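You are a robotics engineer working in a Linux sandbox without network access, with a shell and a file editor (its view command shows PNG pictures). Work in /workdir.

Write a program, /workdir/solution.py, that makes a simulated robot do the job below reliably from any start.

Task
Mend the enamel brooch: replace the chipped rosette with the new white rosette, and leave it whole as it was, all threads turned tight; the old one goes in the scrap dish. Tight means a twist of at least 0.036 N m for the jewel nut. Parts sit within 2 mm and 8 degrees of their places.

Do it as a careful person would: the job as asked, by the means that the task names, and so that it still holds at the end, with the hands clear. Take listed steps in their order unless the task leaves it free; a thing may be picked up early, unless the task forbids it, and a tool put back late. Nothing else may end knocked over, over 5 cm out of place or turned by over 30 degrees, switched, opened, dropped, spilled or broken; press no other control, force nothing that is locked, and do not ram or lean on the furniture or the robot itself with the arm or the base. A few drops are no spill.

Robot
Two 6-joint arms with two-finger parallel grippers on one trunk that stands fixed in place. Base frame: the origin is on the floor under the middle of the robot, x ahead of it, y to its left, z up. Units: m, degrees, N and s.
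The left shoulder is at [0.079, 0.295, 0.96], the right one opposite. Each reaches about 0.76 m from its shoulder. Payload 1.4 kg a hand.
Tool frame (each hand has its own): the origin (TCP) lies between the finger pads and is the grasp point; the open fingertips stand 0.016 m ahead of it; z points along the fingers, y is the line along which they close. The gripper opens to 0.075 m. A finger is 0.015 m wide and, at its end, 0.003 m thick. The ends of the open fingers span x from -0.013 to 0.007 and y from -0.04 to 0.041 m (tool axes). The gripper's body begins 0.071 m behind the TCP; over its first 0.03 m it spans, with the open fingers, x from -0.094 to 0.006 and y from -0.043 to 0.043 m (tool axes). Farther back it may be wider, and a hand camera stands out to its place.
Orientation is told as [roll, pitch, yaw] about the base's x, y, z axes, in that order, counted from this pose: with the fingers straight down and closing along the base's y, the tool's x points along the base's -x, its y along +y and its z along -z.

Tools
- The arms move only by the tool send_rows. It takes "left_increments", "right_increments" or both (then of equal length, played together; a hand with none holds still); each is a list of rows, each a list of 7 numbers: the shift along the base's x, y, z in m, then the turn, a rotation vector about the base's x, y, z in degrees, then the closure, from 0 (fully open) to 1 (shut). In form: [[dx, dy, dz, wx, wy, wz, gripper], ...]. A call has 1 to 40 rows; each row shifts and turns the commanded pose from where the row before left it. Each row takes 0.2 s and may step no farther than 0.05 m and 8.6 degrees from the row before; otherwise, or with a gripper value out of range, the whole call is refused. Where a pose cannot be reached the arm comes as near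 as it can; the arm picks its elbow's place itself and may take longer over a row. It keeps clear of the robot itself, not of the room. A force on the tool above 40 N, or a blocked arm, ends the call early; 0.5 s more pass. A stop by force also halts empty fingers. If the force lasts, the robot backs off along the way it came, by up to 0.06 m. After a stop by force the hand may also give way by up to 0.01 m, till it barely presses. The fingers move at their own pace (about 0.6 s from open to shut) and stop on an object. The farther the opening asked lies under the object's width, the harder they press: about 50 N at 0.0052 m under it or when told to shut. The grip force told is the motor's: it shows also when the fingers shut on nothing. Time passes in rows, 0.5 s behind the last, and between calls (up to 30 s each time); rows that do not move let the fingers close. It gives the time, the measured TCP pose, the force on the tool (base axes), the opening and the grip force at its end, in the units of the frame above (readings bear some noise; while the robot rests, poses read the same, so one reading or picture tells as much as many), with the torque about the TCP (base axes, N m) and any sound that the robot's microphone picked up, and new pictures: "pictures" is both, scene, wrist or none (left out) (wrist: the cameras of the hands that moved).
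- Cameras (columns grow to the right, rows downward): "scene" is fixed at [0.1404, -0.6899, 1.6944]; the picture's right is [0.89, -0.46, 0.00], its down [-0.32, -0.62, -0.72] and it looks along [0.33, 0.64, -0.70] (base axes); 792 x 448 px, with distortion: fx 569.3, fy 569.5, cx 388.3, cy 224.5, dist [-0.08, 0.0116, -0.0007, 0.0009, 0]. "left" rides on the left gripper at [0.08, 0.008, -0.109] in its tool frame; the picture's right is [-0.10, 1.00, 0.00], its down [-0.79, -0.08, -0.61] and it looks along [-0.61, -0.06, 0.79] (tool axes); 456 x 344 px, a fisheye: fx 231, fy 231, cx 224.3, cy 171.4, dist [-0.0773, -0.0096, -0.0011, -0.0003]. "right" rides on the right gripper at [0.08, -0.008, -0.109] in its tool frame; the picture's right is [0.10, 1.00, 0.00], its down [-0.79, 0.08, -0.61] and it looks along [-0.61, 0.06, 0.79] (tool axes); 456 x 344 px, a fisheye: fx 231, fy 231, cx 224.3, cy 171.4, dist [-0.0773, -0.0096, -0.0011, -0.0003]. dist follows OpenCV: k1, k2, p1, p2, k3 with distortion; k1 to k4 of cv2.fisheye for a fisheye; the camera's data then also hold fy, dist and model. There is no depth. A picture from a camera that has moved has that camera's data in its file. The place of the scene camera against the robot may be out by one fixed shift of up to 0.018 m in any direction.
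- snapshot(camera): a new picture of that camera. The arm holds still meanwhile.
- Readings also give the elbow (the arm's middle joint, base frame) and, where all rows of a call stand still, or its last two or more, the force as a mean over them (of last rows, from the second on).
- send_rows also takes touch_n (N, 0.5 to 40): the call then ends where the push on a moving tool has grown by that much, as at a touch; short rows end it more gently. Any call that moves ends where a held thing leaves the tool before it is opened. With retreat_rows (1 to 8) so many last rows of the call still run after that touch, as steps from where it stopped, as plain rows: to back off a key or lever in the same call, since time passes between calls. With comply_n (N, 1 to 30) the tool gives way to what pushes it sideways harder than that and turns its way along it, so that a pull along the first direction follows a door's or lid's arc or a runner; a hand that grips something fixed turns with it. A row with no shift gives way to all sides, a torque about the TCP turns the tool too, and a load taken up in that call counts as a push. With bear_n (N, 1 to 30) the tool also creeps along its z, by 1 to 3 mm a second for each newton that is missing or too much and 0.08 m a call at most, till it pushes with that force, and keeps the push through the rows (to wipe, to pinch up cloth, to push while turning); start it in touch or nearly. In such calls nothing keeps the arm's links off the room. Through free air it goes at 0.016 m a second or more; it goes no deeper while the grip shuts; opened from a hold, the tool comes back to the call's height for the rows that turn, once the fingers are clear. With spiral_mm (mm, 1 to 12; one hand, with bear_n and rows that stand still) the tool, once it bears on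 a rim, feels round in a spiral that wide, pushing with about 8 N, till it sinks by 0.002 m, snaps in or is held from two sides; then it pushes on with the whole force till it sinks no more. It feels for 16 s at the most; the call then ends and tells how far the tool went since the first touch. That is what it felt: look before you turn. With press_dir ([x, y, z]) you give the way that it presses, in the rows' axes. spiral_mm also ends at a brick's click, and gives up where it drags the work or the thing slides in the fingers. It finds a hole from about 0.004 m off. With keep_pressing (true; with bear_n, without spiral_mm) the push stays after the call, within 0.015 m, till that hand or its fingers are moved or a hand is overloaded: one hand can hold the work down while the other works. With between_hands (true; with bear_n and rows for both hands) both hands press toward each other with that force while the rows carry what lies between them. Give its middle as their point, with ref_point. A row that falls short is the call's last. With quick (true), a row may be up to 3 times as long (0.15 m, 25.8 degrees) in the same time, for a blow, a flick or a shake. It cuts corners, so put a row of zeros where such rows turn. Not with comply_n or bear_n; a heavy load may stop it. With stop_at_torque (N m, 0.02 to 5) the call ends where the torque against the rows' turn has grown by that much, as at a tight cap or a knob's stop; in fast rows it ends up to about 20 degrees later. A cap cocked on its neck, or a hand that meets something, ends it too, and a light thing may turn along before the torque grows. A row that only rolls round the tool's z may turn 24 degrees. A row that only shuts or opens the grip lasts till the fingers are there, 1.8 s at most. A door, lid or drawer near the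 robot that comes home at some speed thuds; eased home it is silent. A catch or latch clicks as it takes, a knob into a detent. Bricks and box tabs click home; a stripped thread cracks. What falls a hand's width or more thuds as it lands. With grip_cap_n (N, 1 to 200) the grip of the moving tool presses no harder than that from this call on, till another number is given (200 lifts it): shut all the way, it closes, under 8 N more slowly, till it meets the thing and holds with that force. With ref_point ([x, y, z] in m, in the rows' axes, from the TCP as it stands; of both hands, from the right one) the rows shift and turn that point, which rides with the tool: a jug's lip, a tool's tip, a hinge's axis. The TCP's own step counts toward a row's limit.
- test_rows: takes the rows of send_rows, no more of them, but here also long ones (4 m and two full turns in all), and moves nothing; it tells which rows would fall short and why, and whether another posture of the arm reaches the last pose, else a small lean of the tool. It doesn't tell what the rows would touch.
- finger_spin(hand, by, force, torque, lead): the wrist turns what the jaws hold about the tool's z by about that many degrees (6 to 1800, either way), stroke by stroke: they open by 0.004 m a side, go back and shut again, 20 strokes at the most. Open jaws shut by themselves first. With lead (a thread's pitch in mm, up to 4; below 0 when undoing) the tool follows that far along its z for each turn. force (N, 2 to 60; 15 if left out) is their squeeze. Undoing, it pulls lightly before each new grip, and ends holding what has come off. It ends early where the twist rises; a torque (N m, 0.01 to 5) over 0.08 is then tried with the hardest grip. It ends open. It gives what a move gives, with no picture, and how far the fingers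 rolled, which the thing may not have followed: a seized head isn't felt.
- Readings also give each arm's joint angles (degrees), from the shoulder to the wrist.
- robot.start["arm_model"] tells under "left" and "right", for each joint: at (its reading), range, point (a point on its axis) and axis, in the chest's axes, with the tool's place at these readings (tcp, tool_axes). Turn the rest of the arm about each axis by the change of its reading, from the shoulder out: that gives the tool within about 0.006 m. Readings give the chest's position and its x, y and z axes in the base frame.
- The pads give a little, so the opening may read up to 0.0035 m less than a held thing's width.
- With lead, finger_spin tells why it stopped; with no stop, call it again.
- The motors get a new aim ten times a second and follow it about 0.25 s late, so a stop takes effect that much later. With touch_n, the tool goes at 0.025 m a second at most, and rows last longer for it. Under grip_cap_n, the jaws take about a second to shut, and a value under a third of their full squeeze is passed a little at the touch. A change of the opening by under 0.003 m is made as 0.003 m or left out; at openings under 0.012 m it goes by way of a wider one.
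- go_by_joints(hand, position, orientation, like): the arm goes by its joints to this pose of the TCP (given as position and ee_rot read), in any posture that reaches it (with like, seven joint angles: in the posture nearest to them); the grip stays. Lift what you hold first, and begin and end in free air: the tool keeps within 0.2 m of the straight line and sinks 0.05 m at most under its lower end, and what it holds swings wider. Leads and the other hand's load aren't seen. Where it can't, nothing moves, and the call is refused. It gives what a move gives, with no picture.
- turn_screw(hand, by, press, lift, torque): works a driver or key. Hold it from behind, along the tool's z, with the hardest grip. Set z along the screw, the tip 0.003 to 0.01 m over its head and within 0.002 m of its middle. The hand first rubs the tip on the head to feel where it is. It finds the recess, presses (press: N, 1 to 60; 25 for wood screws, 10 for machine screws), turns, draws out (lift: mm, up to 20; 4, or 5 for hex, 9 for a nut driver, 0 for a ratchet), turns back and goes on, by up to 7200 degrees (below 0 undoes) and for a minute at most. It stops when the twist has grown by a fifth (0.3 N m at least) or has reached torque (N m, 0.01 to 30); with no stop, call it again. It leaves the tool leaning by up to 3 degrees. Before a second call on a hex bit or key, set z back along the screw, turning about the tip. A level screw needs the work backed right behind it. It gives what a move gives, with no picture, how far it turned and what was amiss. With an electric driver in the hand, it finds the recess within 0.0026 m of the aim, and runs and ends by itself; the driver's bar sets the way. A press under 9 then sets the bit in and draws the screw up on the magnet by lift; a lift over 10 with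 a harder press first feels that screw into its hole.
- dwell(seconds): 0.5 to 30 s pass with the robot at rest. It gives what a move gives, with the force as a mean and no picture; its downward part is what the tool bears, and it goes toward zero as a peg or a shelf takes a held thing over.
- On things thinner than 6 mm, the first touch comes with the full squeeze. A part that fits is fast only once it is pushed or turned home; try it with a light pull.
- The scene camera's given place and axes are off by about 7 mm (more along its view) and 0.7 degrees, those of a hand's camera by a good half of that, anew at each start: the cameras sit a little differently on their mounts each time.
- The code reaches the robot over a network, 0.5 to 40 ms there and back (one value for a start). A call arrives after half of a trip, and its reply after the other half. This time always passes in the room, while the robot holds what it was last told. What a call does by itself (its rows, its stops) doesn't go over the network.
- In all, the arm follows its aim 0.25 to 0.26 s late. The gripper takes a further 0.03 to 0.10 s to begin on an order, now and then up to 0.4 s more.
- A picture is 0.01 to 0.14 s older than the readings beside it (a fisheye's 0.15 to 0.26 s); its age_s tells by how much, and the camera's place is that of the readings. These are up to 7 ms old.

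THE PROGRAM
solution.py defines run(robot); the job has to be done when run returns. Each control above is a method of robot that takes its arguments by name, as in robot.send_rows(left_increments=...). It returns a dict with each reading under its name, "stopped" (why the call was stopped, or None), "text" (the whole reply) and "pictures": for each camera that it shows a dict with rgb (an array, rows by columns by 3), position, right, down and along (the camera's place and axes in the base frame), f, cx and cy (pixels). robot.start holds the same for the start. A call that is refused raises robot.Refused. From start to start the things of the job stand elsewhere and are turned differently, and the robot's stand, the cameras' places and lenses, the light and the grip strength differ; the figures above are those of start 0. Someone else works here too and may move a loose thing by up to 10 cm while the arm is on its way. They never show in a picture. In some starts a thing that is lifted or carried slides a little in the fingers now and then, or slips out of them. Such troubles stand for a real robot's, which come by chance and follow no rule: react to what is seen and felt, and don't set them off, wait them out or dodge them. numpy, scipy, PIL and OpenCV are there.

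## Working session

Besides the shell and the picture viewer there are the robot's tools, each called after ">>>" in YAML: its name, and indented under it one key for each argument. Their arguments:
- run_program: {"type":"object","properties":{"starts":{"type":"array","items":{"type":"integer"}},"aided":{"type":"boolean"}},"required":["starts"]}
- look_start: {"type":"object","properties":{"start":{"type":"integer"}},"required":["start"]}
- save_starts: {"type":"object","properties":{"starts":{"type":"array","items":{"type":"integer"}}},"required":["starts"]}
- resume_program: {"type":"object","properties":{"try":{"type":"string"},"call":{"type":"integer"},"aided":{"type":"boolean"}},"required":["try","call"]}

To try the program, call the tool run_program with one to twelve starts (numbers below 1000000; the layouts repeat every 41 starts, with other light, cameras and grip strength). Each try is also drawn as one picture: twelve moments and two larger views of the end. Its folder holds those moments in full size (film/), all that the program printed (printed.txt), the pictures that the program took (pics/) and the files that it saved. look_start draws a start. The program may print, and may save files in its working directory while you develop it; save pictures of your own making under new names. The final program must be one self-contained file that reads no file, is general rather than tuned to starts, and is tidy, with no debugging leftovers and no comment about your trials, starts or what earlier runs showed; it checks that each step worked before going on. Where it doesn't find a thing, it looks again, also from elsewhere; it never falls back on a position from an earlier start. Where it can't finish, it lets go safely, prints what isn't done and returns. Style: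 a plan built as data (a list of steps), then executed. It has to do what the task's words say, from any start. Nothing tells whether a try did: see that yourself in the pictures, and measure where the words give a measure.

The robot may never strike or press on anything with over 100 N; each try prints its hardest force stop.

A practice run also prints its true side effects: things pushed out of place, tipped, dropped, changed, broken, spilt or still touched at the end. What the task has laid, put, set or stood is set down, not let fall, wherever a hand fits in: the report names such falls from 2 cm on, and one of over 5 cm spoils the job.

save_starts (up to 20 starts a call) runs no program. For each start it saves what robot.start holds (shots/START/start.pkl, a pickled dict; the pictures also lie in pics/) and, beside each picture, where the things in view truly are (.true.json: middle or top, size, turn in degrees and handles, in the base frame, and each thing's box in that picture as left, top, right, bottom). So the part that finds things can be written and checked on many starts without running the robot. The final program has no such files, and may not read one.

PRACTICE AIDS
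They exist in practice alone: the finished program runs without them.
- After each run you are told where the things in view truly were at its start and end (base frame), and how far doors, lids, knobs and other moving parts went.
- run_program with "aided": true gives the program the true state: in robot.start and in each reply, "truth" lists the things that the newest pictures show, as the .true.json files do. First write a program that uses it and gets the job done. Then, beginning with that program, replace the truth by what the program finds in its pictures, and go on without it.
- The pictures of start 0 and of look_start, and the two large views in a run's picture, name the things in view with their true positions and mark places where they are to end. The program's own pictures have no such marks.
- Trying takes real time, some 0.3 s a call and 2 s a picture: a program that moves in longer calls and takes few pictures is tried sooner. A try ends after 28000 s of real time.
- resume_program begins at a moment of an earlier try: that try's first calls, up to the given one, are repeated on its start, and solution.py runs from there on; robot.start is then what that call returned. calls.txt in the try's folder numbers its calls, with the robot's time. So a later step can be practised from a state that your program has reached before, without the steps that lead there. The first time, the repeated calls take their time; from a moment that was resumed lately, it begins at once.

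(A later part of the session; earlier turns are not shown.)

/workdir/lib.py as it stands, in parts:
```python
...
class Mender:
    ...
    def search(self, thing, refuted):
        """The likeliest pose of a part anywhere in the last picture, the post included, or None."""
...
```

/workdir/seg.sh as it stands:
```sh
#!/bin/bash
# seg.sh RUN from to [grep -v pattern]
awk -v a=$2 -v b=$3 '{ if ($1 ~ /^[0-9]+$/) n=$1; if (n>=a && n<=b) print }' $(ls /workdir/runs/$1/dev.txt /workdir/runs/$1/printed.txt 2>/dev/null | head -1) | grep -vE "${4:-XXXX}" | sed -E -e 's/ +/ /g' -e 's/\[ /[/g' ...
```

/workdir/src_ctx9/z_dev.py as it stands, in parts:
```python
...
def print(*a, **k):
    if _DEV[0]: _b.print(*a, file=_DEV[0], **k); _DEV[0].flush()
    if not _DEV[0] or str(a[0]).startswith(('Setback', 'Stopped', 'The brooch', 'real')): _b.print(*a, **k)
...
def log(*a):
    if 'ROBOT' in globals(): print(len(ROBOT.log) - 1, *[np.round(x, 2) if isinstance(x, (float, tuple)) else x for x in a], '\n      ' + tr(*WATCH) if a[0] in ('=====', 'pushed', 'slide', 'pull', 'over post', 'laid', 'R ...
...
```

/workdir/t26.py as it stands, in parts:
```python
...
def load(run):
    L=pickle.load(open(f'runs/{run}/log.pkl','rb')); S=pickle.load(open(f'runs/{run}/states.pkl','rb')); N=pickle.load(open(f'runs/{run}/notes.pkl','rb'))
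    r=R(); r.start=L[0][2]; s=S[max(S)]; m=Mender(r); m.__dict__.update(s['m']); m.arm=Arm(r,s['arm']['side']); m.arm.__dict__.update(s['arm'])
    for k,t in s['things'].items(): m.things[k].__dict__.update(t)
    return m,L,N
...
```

```bash
cd /workdir; for s in 164 177 174 147; do echo "#### $s"; grep -E "=====|Setback|strokes|pull|take|STOPPED|Stopped|mended|laid|tight|awry|real|Error|pushed|regrip" runs/039_start$s/dev.txt | grep -v "^      " | sed -e 's/ \+/ /g' -e 's/===== /=/' | cut -c1-70 | tr '\n' ';'; echo; done
```

```text
#### 164
0 =choose_arm ;1 =survey ;19 =lay_aside jewel nut ;19 strokes 22 -85.88 34.12 ;200 pull 1.14 0.29 0.74 1.0 ;206 pull 6.33 4.9 0.7 0.97 ;225 pull 4.46 0.73 3.9 0.89 ;229 pull 6.4 0.8 4.19 0.95 ;247 =lay_aside yellow rosette ;249 take yellow rosette -30.52 14 ;317 =lay_aside pink rosette ;319 take pink rosette -29.67 14 ;377 =scrap chipped rosette ;381 take chipped rosette -22.39 14 ;452 =thread_on new rosette ;452 take new rosette -12.48 14 ;487 pushed [ 1.37 -0.21 44.1 ] ;509 laid True [-0.18 0.2 0. ] -5.3 ;509 =thread_on pink rosette ;509 take pink rosette -28.27 14 ;554 pushed [-0.28 0.12 43.94] ;570 laid True [0.2 0.08 5.6 ] -5.48 ;570 =thread_on yellow rosette ;570 take yellow rosette -30.76 14 ;605 pushed [-0.94 0.31 45.24] ;615 laid True [-0.94 0.22 11.2 ] -5.76 ;615 =screw_on jewel nut ;615 take jewel nut -15.0 22 ;652 pushed [ 1.17 0.01 46.77] ;659 pull 5.3 6.18 3.18 0.84 ;705 pull 4.57 3.71 1.23 0.86 ;747 pull 4.4 3.55 1.26 0.64 ;Setback: the brooch is not to be seen in its holder;794 take jewel nut -15.0 15 ;Setback: the hand does not get to its place;Setback: the hand does not get to its place;Setback: the hand does not get to its place;Setback: the hand does not get to its place;Stopped, as the jewel nut is not to be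 seen. Not done: start the jewel;real 2138 cpu 52 calls 1256;
#### 177
0 =choose_arm ;1 =survey ;19 =lay_aside jewel nut ;19 strokes 26 -33.35 86.65 ;185 pull 5.79 0.37 3.47 0.91 ;189 pull 5.94 0.3 3.8 0.85 ;204 =lay_aside yellow rosette ;206 take yellow rosette 31.1 18 ;261 =lay_aside pink rosette ;263 take pink rosette 31.15 18 ;326 =scrap chipped rosette ;328 take chipped rosette 23.95 14 ;397 =thread_on new rosette ;397 take new rosette 33.0 18 ;455 pushed [ 0.72 -0.2 44.46] ;470 laid True [-0.06 -0.55 0. ] -3.21 ;470 =thread_on pink rosette ;470 take pink rosette 31.47 18 ;505 pushed [ 0.37 0.44 42.67] ;520 laid True [-0.08 -0.48 5.6 ] -3.36 ;520 =thread_on yellow rosette ;520 take yellow rosette 30.69 18 ;559 pushed [ 0.4 0.79 45.06] ;569 laid True [-0.78 -0.62 11.2 ] -5.42 ;569 =screw_on jewel nut ;569 take jewel nut 15.0 26 ;609 pushed [ 0.71 -0.07 46.33] ;616 pull 2.3 2.71 0.44 0.97 ;622 =tighten jewel nut ;634 tight? False 229.55 ;643 tight? False 349.36 ;650 tight? False 469.16 ;655 tight? False 588.99 ;662 tight? False 709.02 ;667 tight? False 828.81 ;674 tight? False 948.63 ;681 tight? False 1068.65 ;688 tight? False 1188.61 ;696 tight? False 1308.68 ;703 tight? False 1428.62 ;708 tight? False 1548.58 ;713 tight? False 1668.45 ;722 tight? False 1788.54 ;730 tight? False 1908.87 ;737 tight? False 2028.95 ;744 tight? False 2148.8 ;749 STOPPED stopped in row 17 (right hand): the torque grew by the amo;750 tight? True 2230.47 ;763 STOPPED stopped in row 3 (right hand): the torque grew by the amou;764 tight? True 2232.83 ;768 awry [ 5.03 8.88 -12.21] ;792 awry loose [ 4.54 8.02 -14.74] ;792 take new rosette 19.26 14 ;810 regrip 39.0 -3.67 ;837 awry turned [ -2.04 2.94 -18.42] ;837 take pink rosette 27.97 18 ;867 awry turned [ -1.98 -1.62 -23.9 ] ;867 take yellow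 rosette 54.77 18 ;935 awry turned [ 0.6 2.37 -0.97] ;953 STOPPED stopped in row 18 (right hand): the torque grew by the amo;954 tight? True 2167.96 ;959 STOPPED stopped in row 3 (right hand): the torque grew by the amou;960 tight? True 2169.35 ;964 awry [0.94 3.83 1.15] ;982 awry loose [1.26 2.94 1.35] ;982 take new rosette 22.76 14 ;1017 awry turned [-1.1 1.01 -1.54] ;1017 take pink rosette 30.3 18 ;1057 awry turned [-2.22 -1.78 -5.03] ;1057 take yellow rosette 35.81 18 ;1102 awry turned [-1.11 0.01 0.15] ;1119 STOPPED stopped in row 17 (right hand): the torque grew by the am;1120 tight? True 2164.57 ;1125 STOPPED stopped in row 4 (right hand): the torque grew by the amo;1126 tight? True 2167.04 ;1130 awry [-0.35 1.31 1.02] ;1130 =inspect ;The brooch is mended.;real 2014 cpu 39 calls 1134;
#### 174
0 =choose_arm ;1 =survey ;17 =lay_aside jewel nut ;17 strokes 26 -91.8 28.2 ;193 pull 1.28 1.51 0.38 0.97 ;202 pull 4.84 4.74 0.42 0.94 ;211 pull 2.64 2.97 0.28 0.94 ;235 pull 4.0 0.26 2.98 0.92 ;240 pull 0.57 0.61 2.39 0.92 ;245 pull 3.84 0.44 2.85 0.89 ;250 pull 6.22 0.48 4.24 0.94 ;270 =lay_aside yellow rosette ;272 take yellow rosette -27.37 18 ;322 =lay_aside pink rosette ;324 take pink rosette -28.86 18 ;398 =scrap chipped rosette ;400 take chipped rosette -21.72 18 ;468 =thread_on new rosette ;468 take new rosette -12.47 18 ;508 pushed [ 0.72 -0.68 45.42] ;525 laid True [0. 0.36 0. ] -4.48 ;525 =thread_on pink rosette ;525 take pink rosette -29.7 18 ;579 pushed [ 0.34 -0.58 44.96] ;595 laid True [ 0.21 -0.33 5.6 ] -5.45 ;595 =thread_on yellow rosette ;595 take yellow rosette -27.31 18 ;635 pushed [-0.31 -0.75 43.77] ;644 laid True [-1. 0.61 11.2 ] -6.84 ;644 =screw_on jewel nut ;644 take jewel nut -15.0 26 ;696 pushed [ 0.58 -0.48 48.3 ] ;702 pull 4.09 2.87 0.26 1.0 ;712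 pull 4.02 2.59 0.59 1.0 ;721 pull 5.65 4.45 0.54 0.91 ;729 =tighten jewel nut ;746 tight? False 230.01 ;751 tight? False 349.91 ;764 tight? False 470.06 ;776 tight? False 590.19 ;781 tight? False 710.07 ;789 tight? False 830.19 ;796 tight? False 950.32 ;803 tight? False 1070.3 ;814 tight? False 1190.57 ;822 tight? False 1310.85 ;835 tight? False 1431.1 ;848 tight? False 1551.14 ;856 tight? False 1671.05 ;864 tight? False 1791.27 ;873 tight? False 1911.53 ;886 tight? False 2031.72 ;894 tight? False 2152.08 ;909 STOPPED stopped in row 6 (left hand): the torque grew by the amoun;910 tight? True 2166.64 ;946 STOPPED stopped in row 3 (left hand): the torque grew by the amoun;947 tight? True 2169.28 ;951 awry [ 0.44 -7.72 -14.71] ;981 awry loose [ 0.39 -8.5 -15.74] ;981 take new rosette -21.5 18 ;1011 awry turned [ 0.27 -9.45 -17.5 ] ;1011 take pink rosette -19.18 18 ;1051 awry turned [-0.04 0.42 -6.61] ;1051 take yellow rosette -23.62 18 ;1094 awry turned [ 3.81 20.84 3.12] ;1109 STOPPED stopped in row 22 (left hand): the torque grew by the amo;1110 tight? True 2191.96 ;1115 STOPPED stopped in row 10 (left hand): the torque grew by the amo;1116 tight? True 2213.96 ;1119 awry [ 4.74 22.2 6.15] ;1135 awry loose [ 4.42 21.34 5.18] ;1135 take new rosette -25.49 18 ;1166 awry turned [ 0.39 17.33 0.94] ;1166 take pink rosette -47.24 18 ;1218 awry turned [ -1.63 -0.53 -15.94] ;1218 take yellow rosette -12.73 18 ;1265 awry turned [ 0.77 3. -3.26] ;1279 STOPPED stopped in row 13 (left hand): the torque grew by the amo;1280 tight? True 2136.56 ;1289 STOPPED stopped in row 5 (left hand): the torque grew by the amou;1290 tight? True 2146.4 ;1294 awry [ 1.21 3.55 -1.08] ;1313 awry loose [ 1.23 3.81 -2.18] ;1313 take new rosette -22.0 18 ;1336 awry turned [ 0.2 1.96 -3.18] ;1336 take pink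 rosette -31.02 18 ;1364 awry turned [-0.24 -0.98 -5.46] ;1364 take yellow rosette -24.43 18 ;1413 awry turned [-0.1 -1.43 -3.67] ;1439 tight? False 2199.82 ;1452 STOPPED stopped in row 11 (left hand): the torque grew by the amo;1453 tight? True 2227.9 ;1463 STOPPED stopped in row 11 (left hand): the torque grew by the amo;1464 tight? True 2259.5 ;1467 awry [ 1.03 1.28 -0.03] ;1467 =inspect ;The brooch is mended.;real 2328 cpu 52 calls 1471;
#### 147
0 =choose_arm ;1 =survey ;19 =lay_aside jewel nut ;19 strokes 26 -64.22 25.78 ;211 pull 3.4 0.37 4.42 0.92 ;215 pull 7.05 0.34 6.45 1.0 ;228 =lay_aside yellow rosette ;230 take yellow rosette -34.42 18 ;278 =lay_aside pink rosette ;280 take pink rosette -34.37 18 ;337 =scrap chipped rosette ;341 take chipped rosette -24.49 18 ;404 =thread_on new rosette ;404 take new rosette -12.48 18 ;452 pushed [ 0.06 -0.48 40.5 ] ;463 laid True [-0.25 0.38 0. ] -4.99 ;463 =thread_on pink rosette ;463 take pink rosette -35.17 18 ;497 pushed [-0.61 0.29 43.1 ] ;511 laid True [-0.41 0.42 5.6 ] -6.11 ;511 =thread_on yellow rosette ;511 take yellow rosette -34.34 18 ;547 pushed [ 0.79 -0.83 47.79] ;556 pushed [ 0.86 -0.11 44.72] ;566 laid True [-0.31 0.57 11.2 ] -6.28 ;566 =screw_on jewel nut ;566 take jewel nut -15.0 26 ;Setback: the hand does not get to its place;633 pull 4.39 3.67 0.42 1.0 ;642 =tighten jewel nut ;663 tight? False 89.87 ;677 tight? False 179.76 ;688 tight? False 269.54 ;695 tight? False 359.51 ;710 tight? False 449.47 ;717 tight? False 539.44 ;730 tight? False 629.21 ;738 tight? False 719.19 ;745 tight? False 809.11 ;759 tight? False 899.15 ;766 tight? False 989.12 ;773 tight? False 1078.98 ;782 tight? False 1168.92 ;787 tight? False 1258.9 ;805 tight? False 1349.01 ;810 tight? False 1439.07 ;823 tight? False 1529.09 ;831 tight?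 False 1618.88 ;839 tight? False 1708.96 ;865 tight? False 1799.05 ;875 tight? False 1889.13 ;882 tight? False 1979.22 ;895 tight? False 2069.35 ;905 tight? False 2159.46 ;926 STOPPED stopped in row 5 (left hand): the torque grew by the amoun;927 tight? True 2170.29 ;934 STOPPED stopped in row 5 (left hand): the torque grew by the amoun;935 tight? True 2181.3 ;939 awry [-1.99 -1.53 -0.47] ;939 =inspect ;The brooch is mended.;real 1735 cpu 33 calls 943;
```

```bash
cd /workdir; ./seg.sh 039_start164 645 795 "TEXT|miss" 170 | cut -c1-190 | awk 'NR<=110'
```

```text
647 look True 1.00 tip [0.31 0.27 56.7 ] tilt 20.2 yaw 23.6 open 13.3 jump [0.33 -0.36 0.08] 
647 fit jewel nut [0.77 0.56 51.83] yaw -120.9 tilt 1.2 share 1.000 in hand [1.17 -0.02 4.75] 
647 fit back [0.47 0.53 26.97] yaw 0.9 tilt 0.2 share 0.906 
647 over post [0 0] 
 jewel [1 0 58] y28 t1 | yellow [0 -1 41] y-85 t0 | pink [1 -1 35] y-86 t0 | chipped [18 -155 7] y-84 t0 | new [0 -1 30] y-85 t0 | back [-11 -1 32] y-90 t0
652 look True 1.00 tip [0.8 -0.24 51.64] tilt 20.4 yaw 23.8 open 12.6 jump [0.04 -0.7 -0.41] 
652 fit jewel nut [2.76 0.15 46.8 ] yaw -120.7 tilt 1.3 share 0.357 in hand [-0.15 -0.55 5.2 ] 
652 fit back [4.8 2.32 27.06] yaw 0.8 tilt 0.2 share 0.840 
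652 pushed [1.17 0.01 46.77] 
 jewel [4 0 56] y49 t6 | yellow [3 0 43] y-89 t6 | pink [2 0 37] y-87 t6 | chipped [18 -155 7] y-84 t0 | new [1 0 32] y-85 t6 | back [-10 0 35] y-90 t6
653 TURN -110.0 gone -109.9 screwed 110 tip [-2.07 -2.18 51.53] F [-2.1 0.3 -1. ] T [-0.03 -0.04 0.03] open 12.6 grip 10.8 cmd-q [-0.17 0.37 -0.44 0.33 0.12 -0.41] None 
659 look True 0.92 tip [0.23 2.39 57.37] tilt 21.8 yaw -85.7 open 12.6 jump [1.06 1.02 -1.95] 
659 fit jewel nut [-0.05 1.13 52.55] yaw 129.7 tilt 1.0 share 0.125 in hand [0.64 -0.46 4.93] 
659 fit back [-1.25 -4.06 27.03] yaw -0.1 tilt 0.3 share 0.724 
659 pull 5.3 6.18 3.18 0.84 
 jewel [1 -1 61] y-61 t5 | yellow [1 0 48] y-92 t5 | pink [1 0 43] y-90 t5 | chipped [18 -155 7] y-84 t0 | new [1 1 37] y-88 t5 | back [-10 1 40] y-93 t5
663 look True 0.91 tip [0.01 0.84 56.62] tilt 21.9 yaw -85.5 open 12.6 jump [-0.3 0.04 -0.14] 
663 fit jewel nut [0.74 -6.16 52.09] yaw 129.9 tilt 0.8 share 0.938 in hand [-4.84 0.07 6.82] 
663 fit back [-1.34 -4.99 27.04] yaw -2.7 tilt 0.2 share 0.867 
663 slide [0.74 -6.16 52.09] 
 jewel [1 -3 61] y-61 t5 | yellow [1 -2 48] y-94 t5 | pink [1 -1 42] y-92 t5 | chipped [18 -155 7] y-84 t0 | new [1 -1 37] y-90 t5 | back [-10 0 39] y-95 t5
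669 look True 0.92 tip [0.39 6.13 56.85] tilt 22.1 yaw -85.4 open 12.6 jump [0.68 0.46 -0.31] 
669 fit jewel nut [0.38 5.78 51.99] yaw 129.9 tilt 1.1 share 0.000 in hand [1.51 -0.08 4.63] 
669 fit back [-1.21 -1.5 27. ] yaw -2.8 tilt 0.4 share 0.862 
669 slide [1.07 -0.89 52.35] 
 jewel [1 2 61] y-61 t5 | yellow [2 3 48] y-93 t5 | pink [1 4 42] y-91 t5 | chipped [18 -155 7] y-84 t0 | new [1 4 37] y-89 t5 | back [-10 5 39] y-94 t5
675 look True 0.91 tip [0.17 4.99 56.44] tilt 22.3 yaw -85.0 open 12.6 jump [-0.61 0.5 -0.3 ] 
675 fit jewel nut [0.95 -2.02 51.96] yaw 130.3 tilt 0.9 share 0.812 in hand [-4.83 0.14 6.82] 
675 fit back [-1.92 -2.11 26.99] yaw -3.0 tilt 0.2 share 0.556 
675 slide [0.92 -2.03 51.96] 
 jewel [1 1 60] y-61 t6 | yellow [1 3 48] y-93 t6 | pink [1 3 42] y-91 t6 | chipped [18 -155 7] y-84 t0 | new [1 4 36] y-89 t6 | back [-10 4 39] y-94 t6
681 look True 0.91 tip [0.06 4.78 56.5 ] tilt 22.3 yaw -85.1 open 12.6 jump [0.03 -0.39 0.39] 
681 fit jewel nut [0.6 -2.53 52.03] yaw 130.2 tilt 0.9 share 0.812 in hand [-5.09 -0.11 6.91] 
681 fit back [-2.09 -2.16 26.99] yaw -2.3 tilt 0.3 share 0.593 
681 slide [0.69 -2.39 52.03] 
 jewel [1 1 60] y-61 t6 | yellow [1 2 48] y-93 t6 | pink [1 3 42] y-91 t6 | chipped [18 -155 7] y-84 t0 | new [1 4 37] y-89 t6 | back [-11 4 39] y-93 t6
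685 look True 0.91 tip [0.11 4.88 56.4 ] tilt 22.2 yaw -85.4 open 12.6 jump [0.03 -0.02 -0.02] 
685 fit jewel nut [0.72 -1.83 51.9 ] yaw 129.9 tilt 0.9 share 0.765 in hand [-4.53 0.03 6.71] 
685 fit back [-2. -1.95 26.99] yaw -2.5 tilt 0.2 share 0.643 
685 slide [0.72 -2.06 51.91] 
 jewel [1 1 60] y-61 t6 | yellow [1 3 48] y-93 t6 | pink [1 3 42] y-91 t6 | chipped [18 -155 7] y-84 t0 | new [1 4 36] y-89 t6 | back [-11 4 39] y-94 t6
689 look True 0.91 tip [0.1 4.86 56.34] tilt 22.2 yaw -85.4 open 12.6 jump [0.03 0.03 0.15] 
689 fit jewel nut [1.38 -1.69 51.84] yaw 129.9 tilt 0.9 share 0.643 in hand [-4.43 0.72 6.68] 
689 fit back [-2.08 -1.98 26.99] yaw -2.5 tilt 0.3 share 0.667 
689 slide [1.38 -1.69 51.84] 
 jewel [1 1 60] y-61 t6 | yellow [1 2 47] y-93 t6 | pink [1 3 42] y-91 t6 | chipped [18 -155 7] y-84 t0 | new [1 4 36] y-89 t6 | back [-11 4 39] y-94 t6
695 look True 0.92 tip [0.07 4.33 56.29] tilt 22.3 yaw -85.3 open 12.6 jump [-0.17 0.42 -0.04] 
695 fit jewel nut [0.04 3.96 51.43] yaw 129.9 tilt 1.3 share 0.000 in hand [1.51 -0.08 4.63] 
695 fit back [-2.26 -2.35 26.99] yaw -2.4 tilt 0.2 share 0.621 
695 slide [1.36 -2.23 51.8 ] 
 jewel [1 1 60] y-61 t6 | yellow [1 2 47] y-92 t6 | pink [1 3 42] y-91 t6 | chipped [18 -155 7] y-84 t0 | new [1 3 36] y-89 t6 | back [-11 4 39] y-93 t6
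701 look True 0.91 tip [-0.15 4.59 56.28] tilt 22.2 yaw -85.3 open 12.6 jump [-0.09 -0.4 -0.02] 
701 fit jewel nut [-0.17 4.23 51.42] yaw 130.0 tilt 1.2 share 0.000 in hand [1.51 -0.08 4.63] 
701 fit back [-2.32 -1.78 26.99] yaw -1.4 tilt 0.2 share 0.536 
701 slide [1.16 -1.96 51.77] 
 jewel [0 1 60] y-61 t7 | yellow [1 2 47] y-92 t7 | pink [1 3 42] y-90 t7 | chipped [18 -155 7] y-84 t0 | new [0 4 36] y-88 t7 | back [-11 4 39] y-93 t7
701 fit jewel nut [-1.21 -1.5 47.22] yaw 0.0 tilt 0.0 share 0.000 in hand [-2.12 -1.63 10.64] 
705 look True 0.91 tip [-0.26 4.63 56.3 ] tilt 22.1 yaw -85.2 open 12.6 jump [-0.01 -0.03 0.06] 
705 fit jewel nut [0.6 -1.13 51.76] yaw 130.0 tilt 0.9 share 0.143 in hand [-3.67 0.35 6.4 ] 
705 fit back [-2.45 -1.94 27. ] yaw -1.2 tilt 0.2 share 0.586 
705 pull 4.57 3.71 1.23 0.86 
 jewel [0 1 60] y-61 t7 | yellow [1 2 47] y-91 t7 | pink [1 3 42] y-89 t7 | chipped [18 -155 7] y-84 t0 | new [0 4 36] y-87 t7 | back [-11 4 39] y-92 t7
711 look True 0.88 tip [-0.95 4.9 56.37] tilt 22.2 yaw -85.4 open 12.6 jump [0.28 -0.38 -0.49] 
711 fit jewel nut [-0.97 4.54 51.51] yaw 129.9 tilt 1.2 share 0.000 in hand [1.51 -0.08 4.63] 
711 fit back [-3.24 -1.83 26.99] yaw 1.2 tilt 0.3 share 0.733 
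711 slide [0.33 -1.65 51.86] 
 jewel [0 1 60] y-61 t7 | yellow [0 2 47] y-89 t7 | pink [0 3 42] y-87 t7 | chipped [18 -155 7] y-84 t0 | new [0 4 36] y-85 t7 | back [-12 4 39] y-90 t7
715 look True 0.91 tip [-0.57 3.77 55.86] tilt 21.8 yaw -84.8 open 12.6 jump [0.07 0.56 0.17] 
715 fit jewel nut [0.09 -3.51 51.34] yaw 130.5 tilt 0.4 share 0.750 in hand [-5.11 -0.05 6.91] 
715 fit back [-2.79 -3.02 27. ] yaw 1.3 tilt 0.2 share 0.655 
715 slide [0.09 -3.51 51.34] 
 jewel [0 0 60] y-61 t8 | yellow [0 2 47] y-89 t8 | pink [0 2 41] y-87 t8 | chipped [18 -155 7] y-84 t0 | new [0 3 36] y-85 t8 | back [-11 3 39] y-90 t8
721 look True 0.92 tip [-0.41 4.52 55.97] tilt 21.5 yaw -84.8 open 12.6 jump [0.77 0.19 -0.28] 
721 fit jewel nut [0.92 -1.77 51.38] yaw 130.5 tilt 0.3 share 0.375 in hand [-4.27 0.7 6.62] 
721 fit back [-2.55 -2.06 26.99] yaw 1.4 tilt 0.2 share 0.700 
721 slide [0.26 -2.73 51.41] 
 jewel [0 1 60] y-61 t8 | yellow [1 3 47] y-89 t8 | pink [1 3 42] y-87 t8 | chipped [18 -155 7] y-84 t0 | new [0 4 36] y-85 t8 | back [-11 4 39] y-89 t8
725 look True 0.91 tip [-0.03 4.61 55.84] tilt 21.4 yaw -84.6 open 12.6 jump [-0.03 0.33 -0.39] 
725 fit jewel nut [-0.05 4.32 50.97] yaw 130.8 tilt 0.5 share 0.000 in hand [1.51 -0.08 4.63] 
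725 fit back [-2.03 -2.46 27. ] yaw 1.1 tilt 0.2 share 0.643 
725 slide [0.66 -2.64 51.27] 
 jewel [0 1 60] y-61 t8 | yellow [1 3 47] y-88 t8 | pink [1 3 41] y-87 t8 | chipped [18 -155 7] y-84 t0 | new [0 4 36] y-84 t8 | back [-11 4 39] y-89 t8
729 look True 0.91 tip [0.06 4.44 55.87] tilt 21.4 yaw -84.7 open 12.6 jump [-0.1 0.56 0.03] 
729 fit jewel nut [0.05 4.15 51.01] yaw 130.6 tilt 0.4 share 0.000 in hand [1.51 -0.08 4.63] 
729 fit back [-2.11 -2.34 27. ] yaw 1.2 tilt 0.2 share 0.655 
729 slide [0.74 -2.81 51.31] 
 jewel [0 1 60] y-61 t8 | yellow [1 3 47] y-89 t8 | pink [1 3 42] y-87 t8 | chipped [18 -155 7] y-84 t0 | new [0 4 36] y-85 t8 | back [-11 4 39] y-89 t8
735 look True 0.91 tip [-0.51 5.01 55.98] tilt 21.3 yaw -84.7 open 12.6 jump [0.8 -0.56 -0.3 ] 
735 fit jewel nut [-0.58 4.59 51.12] yaw 130.6 tilt 0.4 share 0.000 in hand [1.38 -0.16 4.68] 
735 fit back [-2.59 -2.21 27. ] yaw 0.8 tilt 0.2 share 0.621 
735 slide [0.17 -2.23 51.4 ] 
 jewel [0 1 60] y-61 t8 | yellow [1 3 47] y-89 t9 | pink [0 4 42] y-87 t9 | chipped [18 -155 7] y-84 t0 | new [0 5 36] y-85 t9 | back [-11 4 39] y-89 t9
739 look True 0.91 tip [-0.24 4.68 55.85] tilt 21.3 yaw -84.3 open 12.6 jump [-0.81 0.25 0.06] 
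739 fit jewel nut [-0.26 4.4 50.99] yaw 131.0 tilt 0.3 share 0.000 in hand [1.51 -0.08 4.63] 
739 fit back [-2.39 -2.01 26.99] yaw 1.8 tilt 0.2 share 0.633 
739 slide [0.49 -2.56 51.27] 
 jewel [0 1 60] y-60 t8 | yellow [1 3 47] y-88 t9 | pink [1 4 41] y-86 t9 | chipped [18 -155 7] y-84 t0 | new [0 5 36] y-84 t9 | back [-11 4 39] y-89 t9
743 look True 0.91 tip [-0.16 4.73 55.94] tilt 21.3 yaw -84.5 open 12.6 jump [-0.12 0.07 -0.13] 
743 fit jewel nut [-0.07 3.85 51.13] yaw 130.8 tilt 0.4 share 0.000 in hand [0.92 -0.04 4.81] 
743 fit back [-2.48 -1.5 26.99] yaw 2.0 tilt 0.2 share 0.533 
743 slide [0.54 -2.51 51.37] 
 jewel [0 1 60] y-60 t9 | yellow [1 3 47] y-88 t9 | pink [1 4 42] y-86 t9 | chipped [18 -155 7] y-84 t0 | new [0 5 36] y-84 t9 | back [-11 4 39] y-89 t9
743 fit jewel nut [-1.21 -1.5 47.22] yaw 0.0 tilt 0.0 share 0.000 in hand [-2.51 -1.73 10.33] 
747 look True 0.91 tip [-0.35 5.17 56.13] tilt 21.8 yaw -84.4 open 12.6 jump [0.54 -0.23 0.05] 
747 fit jewel nut [1. -1.25 51.57] yaw 130.9 tilt 0.5 share 0.533 in hand [-4.37 0.69 6.65] 
747 fit back [-2.89 -1.61 26.99] yaw 1.9 tilt 0.2 share 0.533 
747 pull 4.4 3.55 1.26 0.64 
 jewel [0 2 60] y-60 t8 | yellow [1 3 47] y-88 t8 | pink [0 4 42] y-86 t8 | chipped [18 -155 7] y-84 t0 | new [0 5 36] y-84 t8 | back [-11 4 39] y-89 t8
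751 look True 0.91 tip [-0.05 4.77 55.83] tilt 21.8 yaw -83.8 open 12.6 jump [0.32 0.87 -0.45] 
751 fit jewel nut [1.53 -0.02 51.2 ] yaw 131.4 tilt 0.6 share 0.000 in hand [-2.86 1.04 6.13] 
```

```bash
cd /workdir; python3 - <<'E'
import pickle,numpy as np
np.set_printoptions(precision=2,suppress=True,linewidth=200)
L=pickle.load(open('runs/039_start164/log.pkl','rb'))
p0=None
for i in range(636,664):
    n,k,o=L[i]
    if n=='send_rows':
        p=np.array(o['left_position'])*1e3
        if p0 is None: p0=p
        rows=np.array(k['left_increments'])
        print(i,len(rows),'row0',rows[0,:3]*1e3,rows[0,3:6],'pos',p-p0,'q',np.array(o['left_joint angles']),'F',o['left_ft_force'],o['left_gripper_width'],o['left_grip_force'])
    else: print(i,n)
E
./seg.sh 039_start164 615 648 "TEXT|fit back" 170
```

```text
636 2 row0 [ -2.4   6.2 -25.7] [2.33 1.54 2.01] pos [0. 0. 0.] q [ 29.7  52.    0.   59.8  56.9 110.8  51.1] F [-3.0, 2.9, -1.7] 0.0133 13.7
637 2 row0 [ -1.9  -4.8 -28.7] [-0.79  2.26 -0.48] pos [-0.9 -0.8 -5.9] q [ 29.7  52.7   0.   59.6  56.7 110.4  51.1] F [-0.9, 0.1, -1.0] 0.0133 13.2
638 2 row0 [  2.4   3.1 -28.2] [-1.27  2.29  0.77] pos [ 2.3 -0.4 -8.2] q [ 29.3  52.9   0.   59.8  55.8 109.9  51.1] F [4.9, -2.4, 0.8] 0.0133 13.6
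639 2 row0 [-9.3  0.6  0.1] [-0.41  2.72 -1.9 ] pos [-0.5 -0.7 -9.1] q [ 29.3  52.9   0.   59.9  56.1 109.3  50.5] F [1.1, 0.0, -0.8] 0.0133 13.8
640 2 row0 [ -3.    6.7 -26.4] [2.47 1.29 2.34] pos [ -0.1  -0.8 -10.3] q [ 29.3  53.1   0.   59.9  56.2 109.6  51.4] F [0.1, 0.5, -0.3] 0.0133 13.6
641 2 row0 [  2.3   4.7 -23.5] [ 2.53  0.64 -1.58] pos [  0.8   0.  -13.3] q [ 29.3  53.5   0.   59.9  55.8 109.9  50.8] F [-1.7, 0.4, -0.7] 0.0133 13.9
642 snapshot
643 2 row0 [-3.3 -3.8 -0.3] [-1.06  1.34 -2.46] pos [ -0.5  -0.9 -13.3] q [ 29.4  53.5   0.   59.9  55.8 109.3  50. ] F [-1.0, 0.6, 0.1] 0.0133 13.6
644 2 row0 [2.6 3.4 0.9] [ 1.02 -1.14  1.73] pos [ -0.4  -1.3 -13.2] q [ 29.4  53.5   0.   59.8  55.8 109.4  50.1] F [-4.6, 2.4, -1.3] 0.0133 13.3
645 2 row0 [2.7 2.7 0.7] [ 0.9  -1.11  1.59] pos [ -0.1  -0.8 -13.1] q [ 29.4  53.5   0.   59.9  55.8 109.6  50.5] F [0.2, 0.0, -0.1] 0.0133 13.2
646 2 row0 [ -6.    3.5 -23.8] [1.32 2.5  0.12] pos [ -0.1  -0.3 -14.5] q [ 29.3  53.6   0.   59.9  55.8 109.6  50.5] F [-0.5, 0.2, 0.0] 0.0133 13.2
647 snapshot
648 2 row0 [ -8.  -2. -26.] [2.59 1.38 1.  ] pos [  0.7  -1.9 -14.8] q [ 29.5  53.7   0.   59.8  55.5 109.7  50.9] F [-2.9, 2.9, 0.0] 0.0133 13.4
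649 2 row0 [ -7.1   0.6 -26.1] [ 2.93  1.79 -0.9 ] pos [ -0.1  -2.  -19.8] q [ 29.6  54.3   0.   59.8  55.4 109.9  50.8] F [-3.4, 2.7, -0.2] 0.0126 11.0
650 2 row0 [-3.4 -6.7 -2. ] [ 0.06  0.09 -0.92] pos [ -0.2  -2.3 -19.7] q [ 29.6  54.3   0.   59.7  55.4 109.9  50.8] F [-2.2, 1.5, -0.8] 0.0126 11.0
651 2 row0 [-1.7 -3.7  0.9] [ 1.34 -0.77 -0.71] pos [ -0.2  -2.4 -19.6] q [ 29.7  54.3   0.   59.7  55.4 110.   50.8] F [-3.2, 1.9, -0.4] 0.0126 10.6
652 snapshot
653 25 row0 [ 1.3 -0.4  8. ] [-1.17 -0.6  -2.42] pos [  1.5   5.5 -20.8] q [ 25.4  52.6   0.   63.   54.3  75.8 -59.6] F [-2.1, 0.3, -1.0] 0.0126 10.8
654 2 row0 [ 4.4  4.8 11.2] [-2.29  0.6   0.01] pos [  2.4   7.2 -18.2] q [ 24.9  52.5   0.   62.5  54.9  74.7 -59.9] F [-0.6, 0.4, -1.0] 0.0126 10.8
655 2 row0 [ 8.6  4.9 25.3] [-1.56 -2.62  0.97] pos [  2.4   7.8 -16.9] q [ 24.8  52.3   0.   62.5  55.1  74.7 -59.8] F [0.1, -1.2, -1.8] 0.0126 11.0
656 2 row0 [ 7.7  5.1 23.1] [-1.07 -2.35  0.95] pos [  2.5   8.  -16.1] q [ 24.8  52.2   0.   62.5  55.1  74.7 -59.8] F [2.1, -0.9, 0.0] 0.0126 11.1
657 2 row0 [ 2.9  3.9 -0.1] [-1.69  0.3  -0.98] pos [  2.8   8.2 -16.2] q [ 24.6  52.3   0.   62.5  55.1  74.2 -60.2] F [-1.1, 1.6, -0.9] 0.0126 10.6
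658 2 row0 [9.9 4.1 0.7] [-0.83 -1.46  1.08] pos [  2.9   8.6 -16.3] q [ 24.5  52.3   0.   62.4  55.1  74.2 -60.2] F [-1.3, 1.5, 0.0] 0.0126 10.6
659 snapshot
660 2 row0 [ -7.  -10.8 -26.3] [0.56 1.84 0.05] pos [  2.    5.2 -17.2] q [ 24.9  52.4   0.   62.4  54.9  74.2 -59.8] F [-1.5, -0.5, -0.2] 0.0126 10.4
661 2 row0 [  0.4   0.2 -23.6] [ 0.66  0.8  -1.28] pos [  1.9   5.  -17.4] q [ 24.9  52.4   0.   62.4  54.9  74.2 -59.8] F [-1.7, 0.3, 1.1] 0.0126 10.9
662 2 row0 [  1.4   5.3 -26.4] [2.29 0.64 0.5 ] pos [  2.    5.2 -17.5] q [ 24.9  52.5   0.   62.4  54.9  74.2 -59.8] F [-4.3, 0.7, -0.2] 0.0126 11.4
663 snapshot
615 look True 1.00 tip [3.65 -2.27 73.74] tilt 12.5 yaw -24.3 open 38.1 jump [-0.11 0.67 -0.78] 
615 fit yellow rosette [-0.29 -0.46 38.19] yaw -24.6 tilt 0.2 share 0.963 
615 laid True [-0.94 0.22 11.2 ] -5.76 
 jewel [-61 -60 6] y-11 t0 | yellow [0 -1 41] y-85 t0 | pink [1 -1 35] y-86 t0 | chipped [18 -155 7] y-84 t0 | new [0 -1 30] y-85 t0 | back [-11 -1 32] y-90 t0
615 ===== screw_on jewel nut 
 jewel [-61 -60 6] y-11 t0 | yellow [0 -1 41] y-85 t0 | pink [1 -1 35] y-86 t0 | chipped [18 -155 7] y-84 t0 | new [0 -1 30] y-85 t0 | back [-11 -1 32] y-90 t0
615 fit jewel nut [-60.55 -60.24 -0. ] yaw -159.7 tilt 0.0 share 1.000 
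615 take jewel nut -15.0 22 
618 look True 1.00 tip [-61.28 -60.91 71.33] tilt 21.7 yaw -15.3 open 35.2 jump [1.45 -1.04 -0.02] 
620 look True 0.95 tip [-61.85 -60.44 26.51] tilt 21.7 yaw -15.2 open 35.2 jump [1.12 0.1 0.78] 
620 fit jewel nut [-60.56 -60.26 0. ] yaw -159.7 tilt 0.0 share 0.964 
620 miss [1.28 0.18 -1.95 -0.01 -0.35 0.25] 
628 look True 0.97 tip [-61.47 -60.32 4.72] tilt 21.0 yaw -15.0 open 35.2 jump [0.2 -0.47 0.32] 
628 fit jewel nut [-61.29 -60.32 0. ] yaw -159.7 tilt 0.0 share 0.821 
628 miss [0.18 0.01 -0.66 -0.56 -0.86 -0.11] 
630 look True 0.97 tip [-61.42 -60.43 4.87] tilt 21.0 yaw -14.9 open 13.3 jump [-0.03 -0.06 0.07] 
630 fit jewel nut [-61.2 -60.55 0.01] yaw -159.7 tilt 0.0 share 1.000 
633 look True 1.00 tip [-0.31 -3.16 75.45] tilt 21.1 yaw 23.4 open 13.3 jump [-0.54 -0.12 -0.13] 
633 fit jewel nut [0.16 -2.99 70.59] yaw -121.4 tilt 0.3 share 0.312 in hand [1.29 -0.04 4.71] 
633 miss [0.46 3.68 -18.08 0.18 0.17 0.42] 
642 look True 0.99 tip [1.15 0.51 58.02] tilt 20.5 yaw 24.0 open 13.3 jump [-0.54 -0.21 0.04] 
642 fit jewel nut [1.54 0.78 53.16] yaw -120.5 tilt 0.9 share 1.000 in hand [1.27 -0. 4.72] 
642 miss [-0.97 -0.22 -0.65 -0.41 -0.77 -0.42] 
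647 look True 1.00 tip [0.31 0.27 56.7 ] tilt 20.2 yaw 23.6 open 13.3 jump [0.33 -0.36 0.08] 
647 fit jewel nut [0.77 0.56 51.83] yaw -120.9 tilt 1.2 share 1.000 in hand [1.17 -0.02 4.75] 
647 miss [-0.2 0.02 0.67 -0.36 -1.13 -0.02] 
647 over post [0 0] 
 jewel [1 0 58] y28 t1 | yellow [0 -1 41] y-85 t0 | pink [1 -1 35] y-86 t0 | chipped [18 -155 7] y-84 t0 | new [0 -1 30] y-85 t0 | back [-11 -1 32] y-90 t0
```

```bash
cd /workdir; cat > t28.py <<'E'
import pickle,glob,numpy as np,re
out=[]
for d in sorted(glob.glob('runs/039_start*')):
    L=pickle.load(open(d+'/log.pkl','rb'))
    txt=open(d+'/dev.txt').read()
    looks={int(m[1]):(float(m[2]),float(m[3])) for m in re.finditer(r'^(\d+) look True \S+ tip \[.*?\] tilt \S+ yaw (\S+) open (\S+)',txt,re.M)}
    prev=None
    for i,(n,k,o) in enumerate(L):
        if n=='snapshot' and i in looks:
            t=[t for t in o.get('truth',[]) if t['name']=='jewel nut' and 'yaw' in t]
            if t and looks[i][1]<15: out.append((d[-3:],i,(t[0]['yaw']-looks[i][0])%360,looks[i][1],t[0]['centre'][2]))
    del L
pickle.dump(out,open('my/nutgrips.pkl','wb'))
a=np.array([o[2:] for o in out])
for per in (30,36,45,60,90,72):
    ph=np.radians(a[:,0]*360/per); A=np.c_[np.cos(ph),np.sin(ph),np.ones(len(a))]
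    x,res,*_=np.linalg.lstsq(A,a[:,1],rcond=None); print(per,x.round(2),np.sqrt(res/len(a)).round(3), abs(np.exp(1j*ph).mean()).round(2))
seen=set()
for o in out:
    key=(o[0],round(o[3],1))
    if key in seen: continue
    seen.add(key); print(o[0],o[1],'rel %.0f'%o[2],o[3],o[4],end=' | ')
E
python3 t28.py
```

```text
30 [-0.14  0.   12.76] [0.294] 0.04
36 [ 0.09  0.07 12.75] [0.294] 0.16
45 [ 0.33  0.07 12.87] [0.151] 0.39
60 [ 0.16  0.02 12.78] [0.281] 0.12
90 [-5.000e-02  1.000e-02  1.276e+01] [0.302] 0.01
72 [ 0.12  0.03 12.77] [0.29] 0.1
139 143 rel 246 12.6 0.813 | 139 498 rel 358 13.4 0.765 | 141 139 rel 286 12.9 0.813 | 141 145 rel 288 12.5 0.818 | 141 532 rel 5 13.3 0.765 | 143 164 rel 300 12.7 0.813 | 143 167 rel 296 12.5 0.818 | 143 562 rel 346 13.0 0.765 | 145 131 rel 334 12.6 0.813 | 145 531 rel 51 13.3 0.765 | 147 207 rel 337 12.4 0.813 | 147 584 rel 20 12.5 0.765 | 149 148 rel 221 13.3 0.813 | 149 153 rel 221 13.1 0.817 | 149 591 rel 331 12.9 0.765 | 150 132 rel 227 13.2 0.813 | 150 496 rel 337 12.5 0.765 | 154 172 rel 226 13.2 0.813 | 154 593 rel 336 12.5 0.765 | 161 198 rel 168 13.0 0.813 | 161 205 rel 158 12.5 0.817 | 164 194 rel 229 13.3 0.813 | 164 210 rel 235 12.9 0.813 | 164 652 rel 25 12.6 0.815 | 174 186 rel 246 12.6 0.813 | 174 227 rel 327 12.9 0.813 | 177 180 rel 188 13.0 0.813 | 177 587 rel 261 13.3 0.765 | 177 609 rel 244 12.5 0.814 | 
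```

```bash
cd /workdir; cat > t29.py <<'E'
import glob,re,sys
for d in sorted(sum((glob.glob('runs/%s_start*'%r) for r in sys.argv[1:]),[])):
    try: T=open(d+'/dev.txt').read().split('\n')
    except: continue
    on=False; op=None; s=''
    for i,l in enumerate(T):
        if '===== screw_on' in l: on=True
        if '===== tighten' in l: on=False
        m=re.search(r'look True .* open (\S+)',l)
        if m: op=m[1]
        if on and re.search(r'^\d+ (over post|pushed|pull)',l):
            j=re.search(r'jewel \[(.*?)\] y(\S+) t(\S+)',T[i+1]); b=re.search(r'back \[(.*?)\] y(\S+) t(\S+)',T[i+1])
            if j and b: s+=' || %s o%s n[%s]y%s b[%s]t%s'%(l.split()[1],op,' '.join(j[1].split()),j[2],b[1].split()[2],b[3])
    if s: print(d[5:].replace('_start','/'),s[:230])
E
python3 t29.py 033 035 039
```

```text
033/113  || over o12.4 n[0 0 59]y5 b[37]t0 || pushed o12.4 n[0 0 54]y5 b[32]t0 || pull o12.4 n[0 1 57]y-105 b[35]t2
033/120  || over o13.3 n[1 1 59]y37 b[38]t2 || pushed o13.3 n[1 1 55]y36 b[33]t2 || pull o13.2 n[-1 2 58]y-72 b[36]t5
033/123  || over o13.3 n[0 -1 59]y29 b[32]t0 || pushed o12.9 n[0 0 54]y36 b[32]t0 || pull o12.6 n[0 1 57]y-64 b[36]t1
033/125  || over o12.5 n[1 -1 59]y21 b[32]t0 || pushed o12.5 n[1 -1 54]y22 b[33]t1 || pull o12.5 n[0 1 57]y-105 b[36]t1
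033/126  || over o13.2 n[1 0 59]y-2 b[32]t0 || pushed o13.2 n[1 0 54]y-3 b[33]t1 || pull o13.2 n[1 1 59]y-135 b[37]t2
033/128  || over o13.4 n[1 -1 59]y4 b[32]t0 || pushed o13.4 n[0 0 54]y4 b[32]t0 || pull o13.4 n[1 1 59]y-123 b[38]t2
033/133  || over o13.2 n[-2 -1 59]y30 b[32]t0 || pushed o12.5 n[1 0 54]y41 b[33]t1 || pull o12.5 n[0 1 58]y-69 b[37]t1
033/135  || over o12.3 n[0 1 59]y143 b[32]t0 || pushed o12.3 n[0 0 54]y143 b[32]t0 || pull o12.3 n[0 1 58]y33 b[36]t1
033/136  || over o12.7 n[1 1 58]y17 b[32]t0 || pushed o12.7 n[0 0 54]y17 b[32]t0 || pull o12.7 n[-1 1 59]y-95 b[37]t3
033/140  || over o12.5 n[0 0 59]y-58 b[32]t0 || pushed o12.5 n[1 -1 55]y-58 b[33]t2 || pull o12.5 n[0 1 58]y-168 b[37]t1
039/139  || over o13.4 n[1 0 59]y54 b[32]t0 || pushed o12.6 n[0 0 54]y38 b[32]t1 || pull o12.6 n[0 0 59]y-72 b[38]t1
039/141  || over o13.3 n[1 0 58]y6 b[36]t1 || pushed o13.3 n[0 0 54]y6 b[32]t0 || pull o13.3 n[1 1 58]y-113 b[36]t1
039/143  || over o13.0 n[1 -1 58]y-13 b[32]t0 || pushed o12.5 n[0 -1 55]y-25 b[33]t2 || pull o12.5 n[0 1 57]y-153 b[36]t2
039/145  || over o13.3 n[1 -1 59]y51 b[32]t0 || pushed o12.6 n[2 -1 55]y66 b[34]t3 || pull o12.6 n[0 1 61]y-51 b[39]t1
039/147  || pull o12.5 n[1 1 58]y47 b[37]t1
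039/149  || over o12.9 n[1 1 59]y26 b[32]t0 || pushed o13.3 n[0 -1 54]y58 b[33]t1 || pull o13.3 n[0 0 60]y-51 b[38]t1
039/150  || over o12.5 n[1 1 59]y35 b[32]t0 || pushed o12.5 n[1 0 54]y35 b[33]t1 || pull o12.5 n[0 0 58]y-75 b[36]t1
039/154  || over o12.5 n[1 0 58]y48 b[32]t0 || pushed o12.5 n[1 0 54]y48 b[33]t1 || pull o12.5 n[0 0 57]y-62 b[35]t0 || pull o12.5 n[0 -1 56]y-62 b[34]t0 || pull o12.5 n[0 -1 60]y-61 b[38]t1
039/161  || over o12.5 n[1 0 59]y54 b[32]t0 || pushed o12.5 n[1 0 54]y54 b[33]t1 || pull o12.5 n[0 0 58]y-56 b[36]t0
039/164  || over o13.3 n[1 0 58]y28 b[32]t0 || pushed o12.6 n[4 0 56]y49 b[35]t6 || pull o12.6 n[1 -1 61]y-61 b[40]t5 || pull o12.6 n[0 1 60]y-61 b[39]t7 || pull o12.6 n[0 2 60]y-60 b[39]t8
039/174  || over o12.9 n[0 -1 58]y30 b[32]t0 || pushed o12.6 n[2 -1 55]y44 b[34]t3 || pull o12.6 n[0 0 58]y-66 b[36]t2 || pull o12.6 n[0 0 58]y-66 b[36]t1 || pull o12.6 n[0 -1 59]y-65 b[38]t0
039/177  || over o13.3 n[0 0 58]y-22 b[32]t0 || pushed o12.5 n[0 -2 55]y-39 b[33]t2 || pull o12.5 n[-1 1 58]y-148 b[36]t2
```

```bash
cd /workdir; cat > t30.py <<'E'
import glob,re,sys
for d in sorted(sum((glob.glob('runs/%s*'%r) for r in sys.argv[1:]),[])):
    try: T=open(d+'/dev.txt').read().split('\n')
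    except: continue
    s='';last=None
    for i,l in enumerate(T):
        if re.search(r'^\d+ (tight\?|awry|===== tighten)',l):
            y=[re.search(n+r' \[(.*?)\] y(\S+) t(\S+)',T[i+1]) for n in ('new','pink','yellow')]
            if all(y):
                v=tuple(int(k[2])+90 for k in y)
                if v!=last: s+=' %s%s:%d,%d,%d'%(l.split()[0],'' if 'tight' in l else l.split()[1][0]+(l.split()[2][0] if l.split()[2][0] in 'lt' else ''),*v)
                last=v
    st=[l for l in T if 'strokes' in l]
    if s: print(d[5:].replace('_start','/'),st[0].split()[2] if st else '',s[:330])
E
python3 t30.py 039
```

```text
039/139 10  535:4,5,6 550:2,3,4 557:3,4,4 574:1,2,2 600:2,2,2 617:1,1,1 640:1,1,0 651:0,0,-1
039/141 10  564:6,7,4 579:5,6,3 592:4,5,2 602:5,5,2 611:6,6,3 619:5,6,3 641:4,5,2 677:5,6,3 687:5,5,2 695:4,4,1 719al:6,7,4 745at:3,4,1 774at:2,1,-1 791:3,2,-1 801:2,1,-2
039/143 10  592:4,4,4 609:3,2,3 628:4,4,4 640:3,2,2 647:4,3,4 657:3,3,3 667:2,2,2 697:3,3,3 707:1,1,-2 721:2,1,-2 731:3,2,-1
039/145 10  577:9,36,36 593:8,35,35 603:9,36,36 611:8,35,35 621:9,35,35 628:8,35,35 640:8,35,34 658:6,33,33 669:6,33,32 678:5,32,32 710:7,33,33 714a:6,33,33 739al:7,34,34 768at:3,29,29 830at:-2,1,1 883at:-1,1,1 907:-1,1,0 915:-2,0,-1
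039/147 26  642:6,5,6 663:5,4,5 677:5,3,4 688:5,4,5 710:4,3,4 717:3,2,3 745:4,2,3 759:4,3,3 766:3,2,3 773:4,2,3 782:3,2,3 787:3,2,2 805:3,2,3 839:2,1,2 875:2,1,1 905:1,0,-1 935:1,0,-2
039/149 10  626:4,0,1 646:3,-1,-1 657:2,-2,-2 666:2,-3,-3 714:1,-4,-4 751:0,-5,-5 759:1,-4,-4 769:0,-4,-4 780:0,-5,-6 796:-1,-6,-7 820al:1,-3,-4 859at:0,3,2 899:1,3,2 916:-1,1,0
039/150 10  538:5,5,7 549:3,4,5 565:3,3,5 572:2,2,4 581:1,1,2 589:0,0,1 597:0,0,2 606:-2,-1,0 613:-2,-2,-1 634:-2,-2,0 645:-1,-1,-1 656:-2,-2,-1
039/154 19  644:5,4,6 662:2,2,3 689:2,1,2 698:1,1,2 732:0,0,1 741:1,1,1 754:1,0,1 796:0,-1,0 808:-1,-1,0 820:-2,-2,-1 842:-3,-4,-4 853:-2,-4,-4 857a:-2,-3,-4
039/161 22  661:21,21,19 677:19,20,18 727:19,19,17 735:18,18,17 748:18,18,16 760:16,16,15 768:16,16,14 776:15,16,14 785:14,15,13 805:14,14,12 812:13,14,12 822:13,13,12 831:13,13,11 847:12,11,7 853:14,13,9 878al:15,15,11 926at:2,1,-2 982at:5,4,3 1000:3,2,0 1010:2,1,-1
039/174 26  729:4,5,7 746:3,3,5 751:2,2,5 764:2,2,4 776:1,2,4 796:1,4,6 803:1,3,6 814:0,3,5 848:0,4,6 856:0,6,7 864:0,7,9 873:0,7,15 886:-1,8,16 894:-2,7,15 910:-1,7,14 947:-2,7,14 981al:1,10,17 1011at:1,11,18 1051at:0,-1,7 1094at:-5,-22,-5 1110:-6,-24,-7 1116:-4,-21,-5 1119a:-5,-23,-6 1135al:-3,-21,-4 1166at:0,-17,0 1218at:3,1,18 1265at:-
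039/177 26  622:6,9,7 634:4,8,6 650:5,8,6 655:4,7,5 674:3,7,4 688:2,5,3 708:1,4,2 722:0,3,1 737:-5,-8,-45 744:-6,-9,-47 750:-5,-9,-48 764:-6,-10,-49 792al:-3,-7,-45 837at:3,-2,-40 867at:4,3,-35 935at:-1,-3,-60 954:-2,-4,-61 960:-3,-5,-62 982al:0,-2,-59 1017at:3,0,-57 1057at:4,3,-54 1102at:0,-1,-60 1120:0,-2,-61 1126:-1,-3,-62
```

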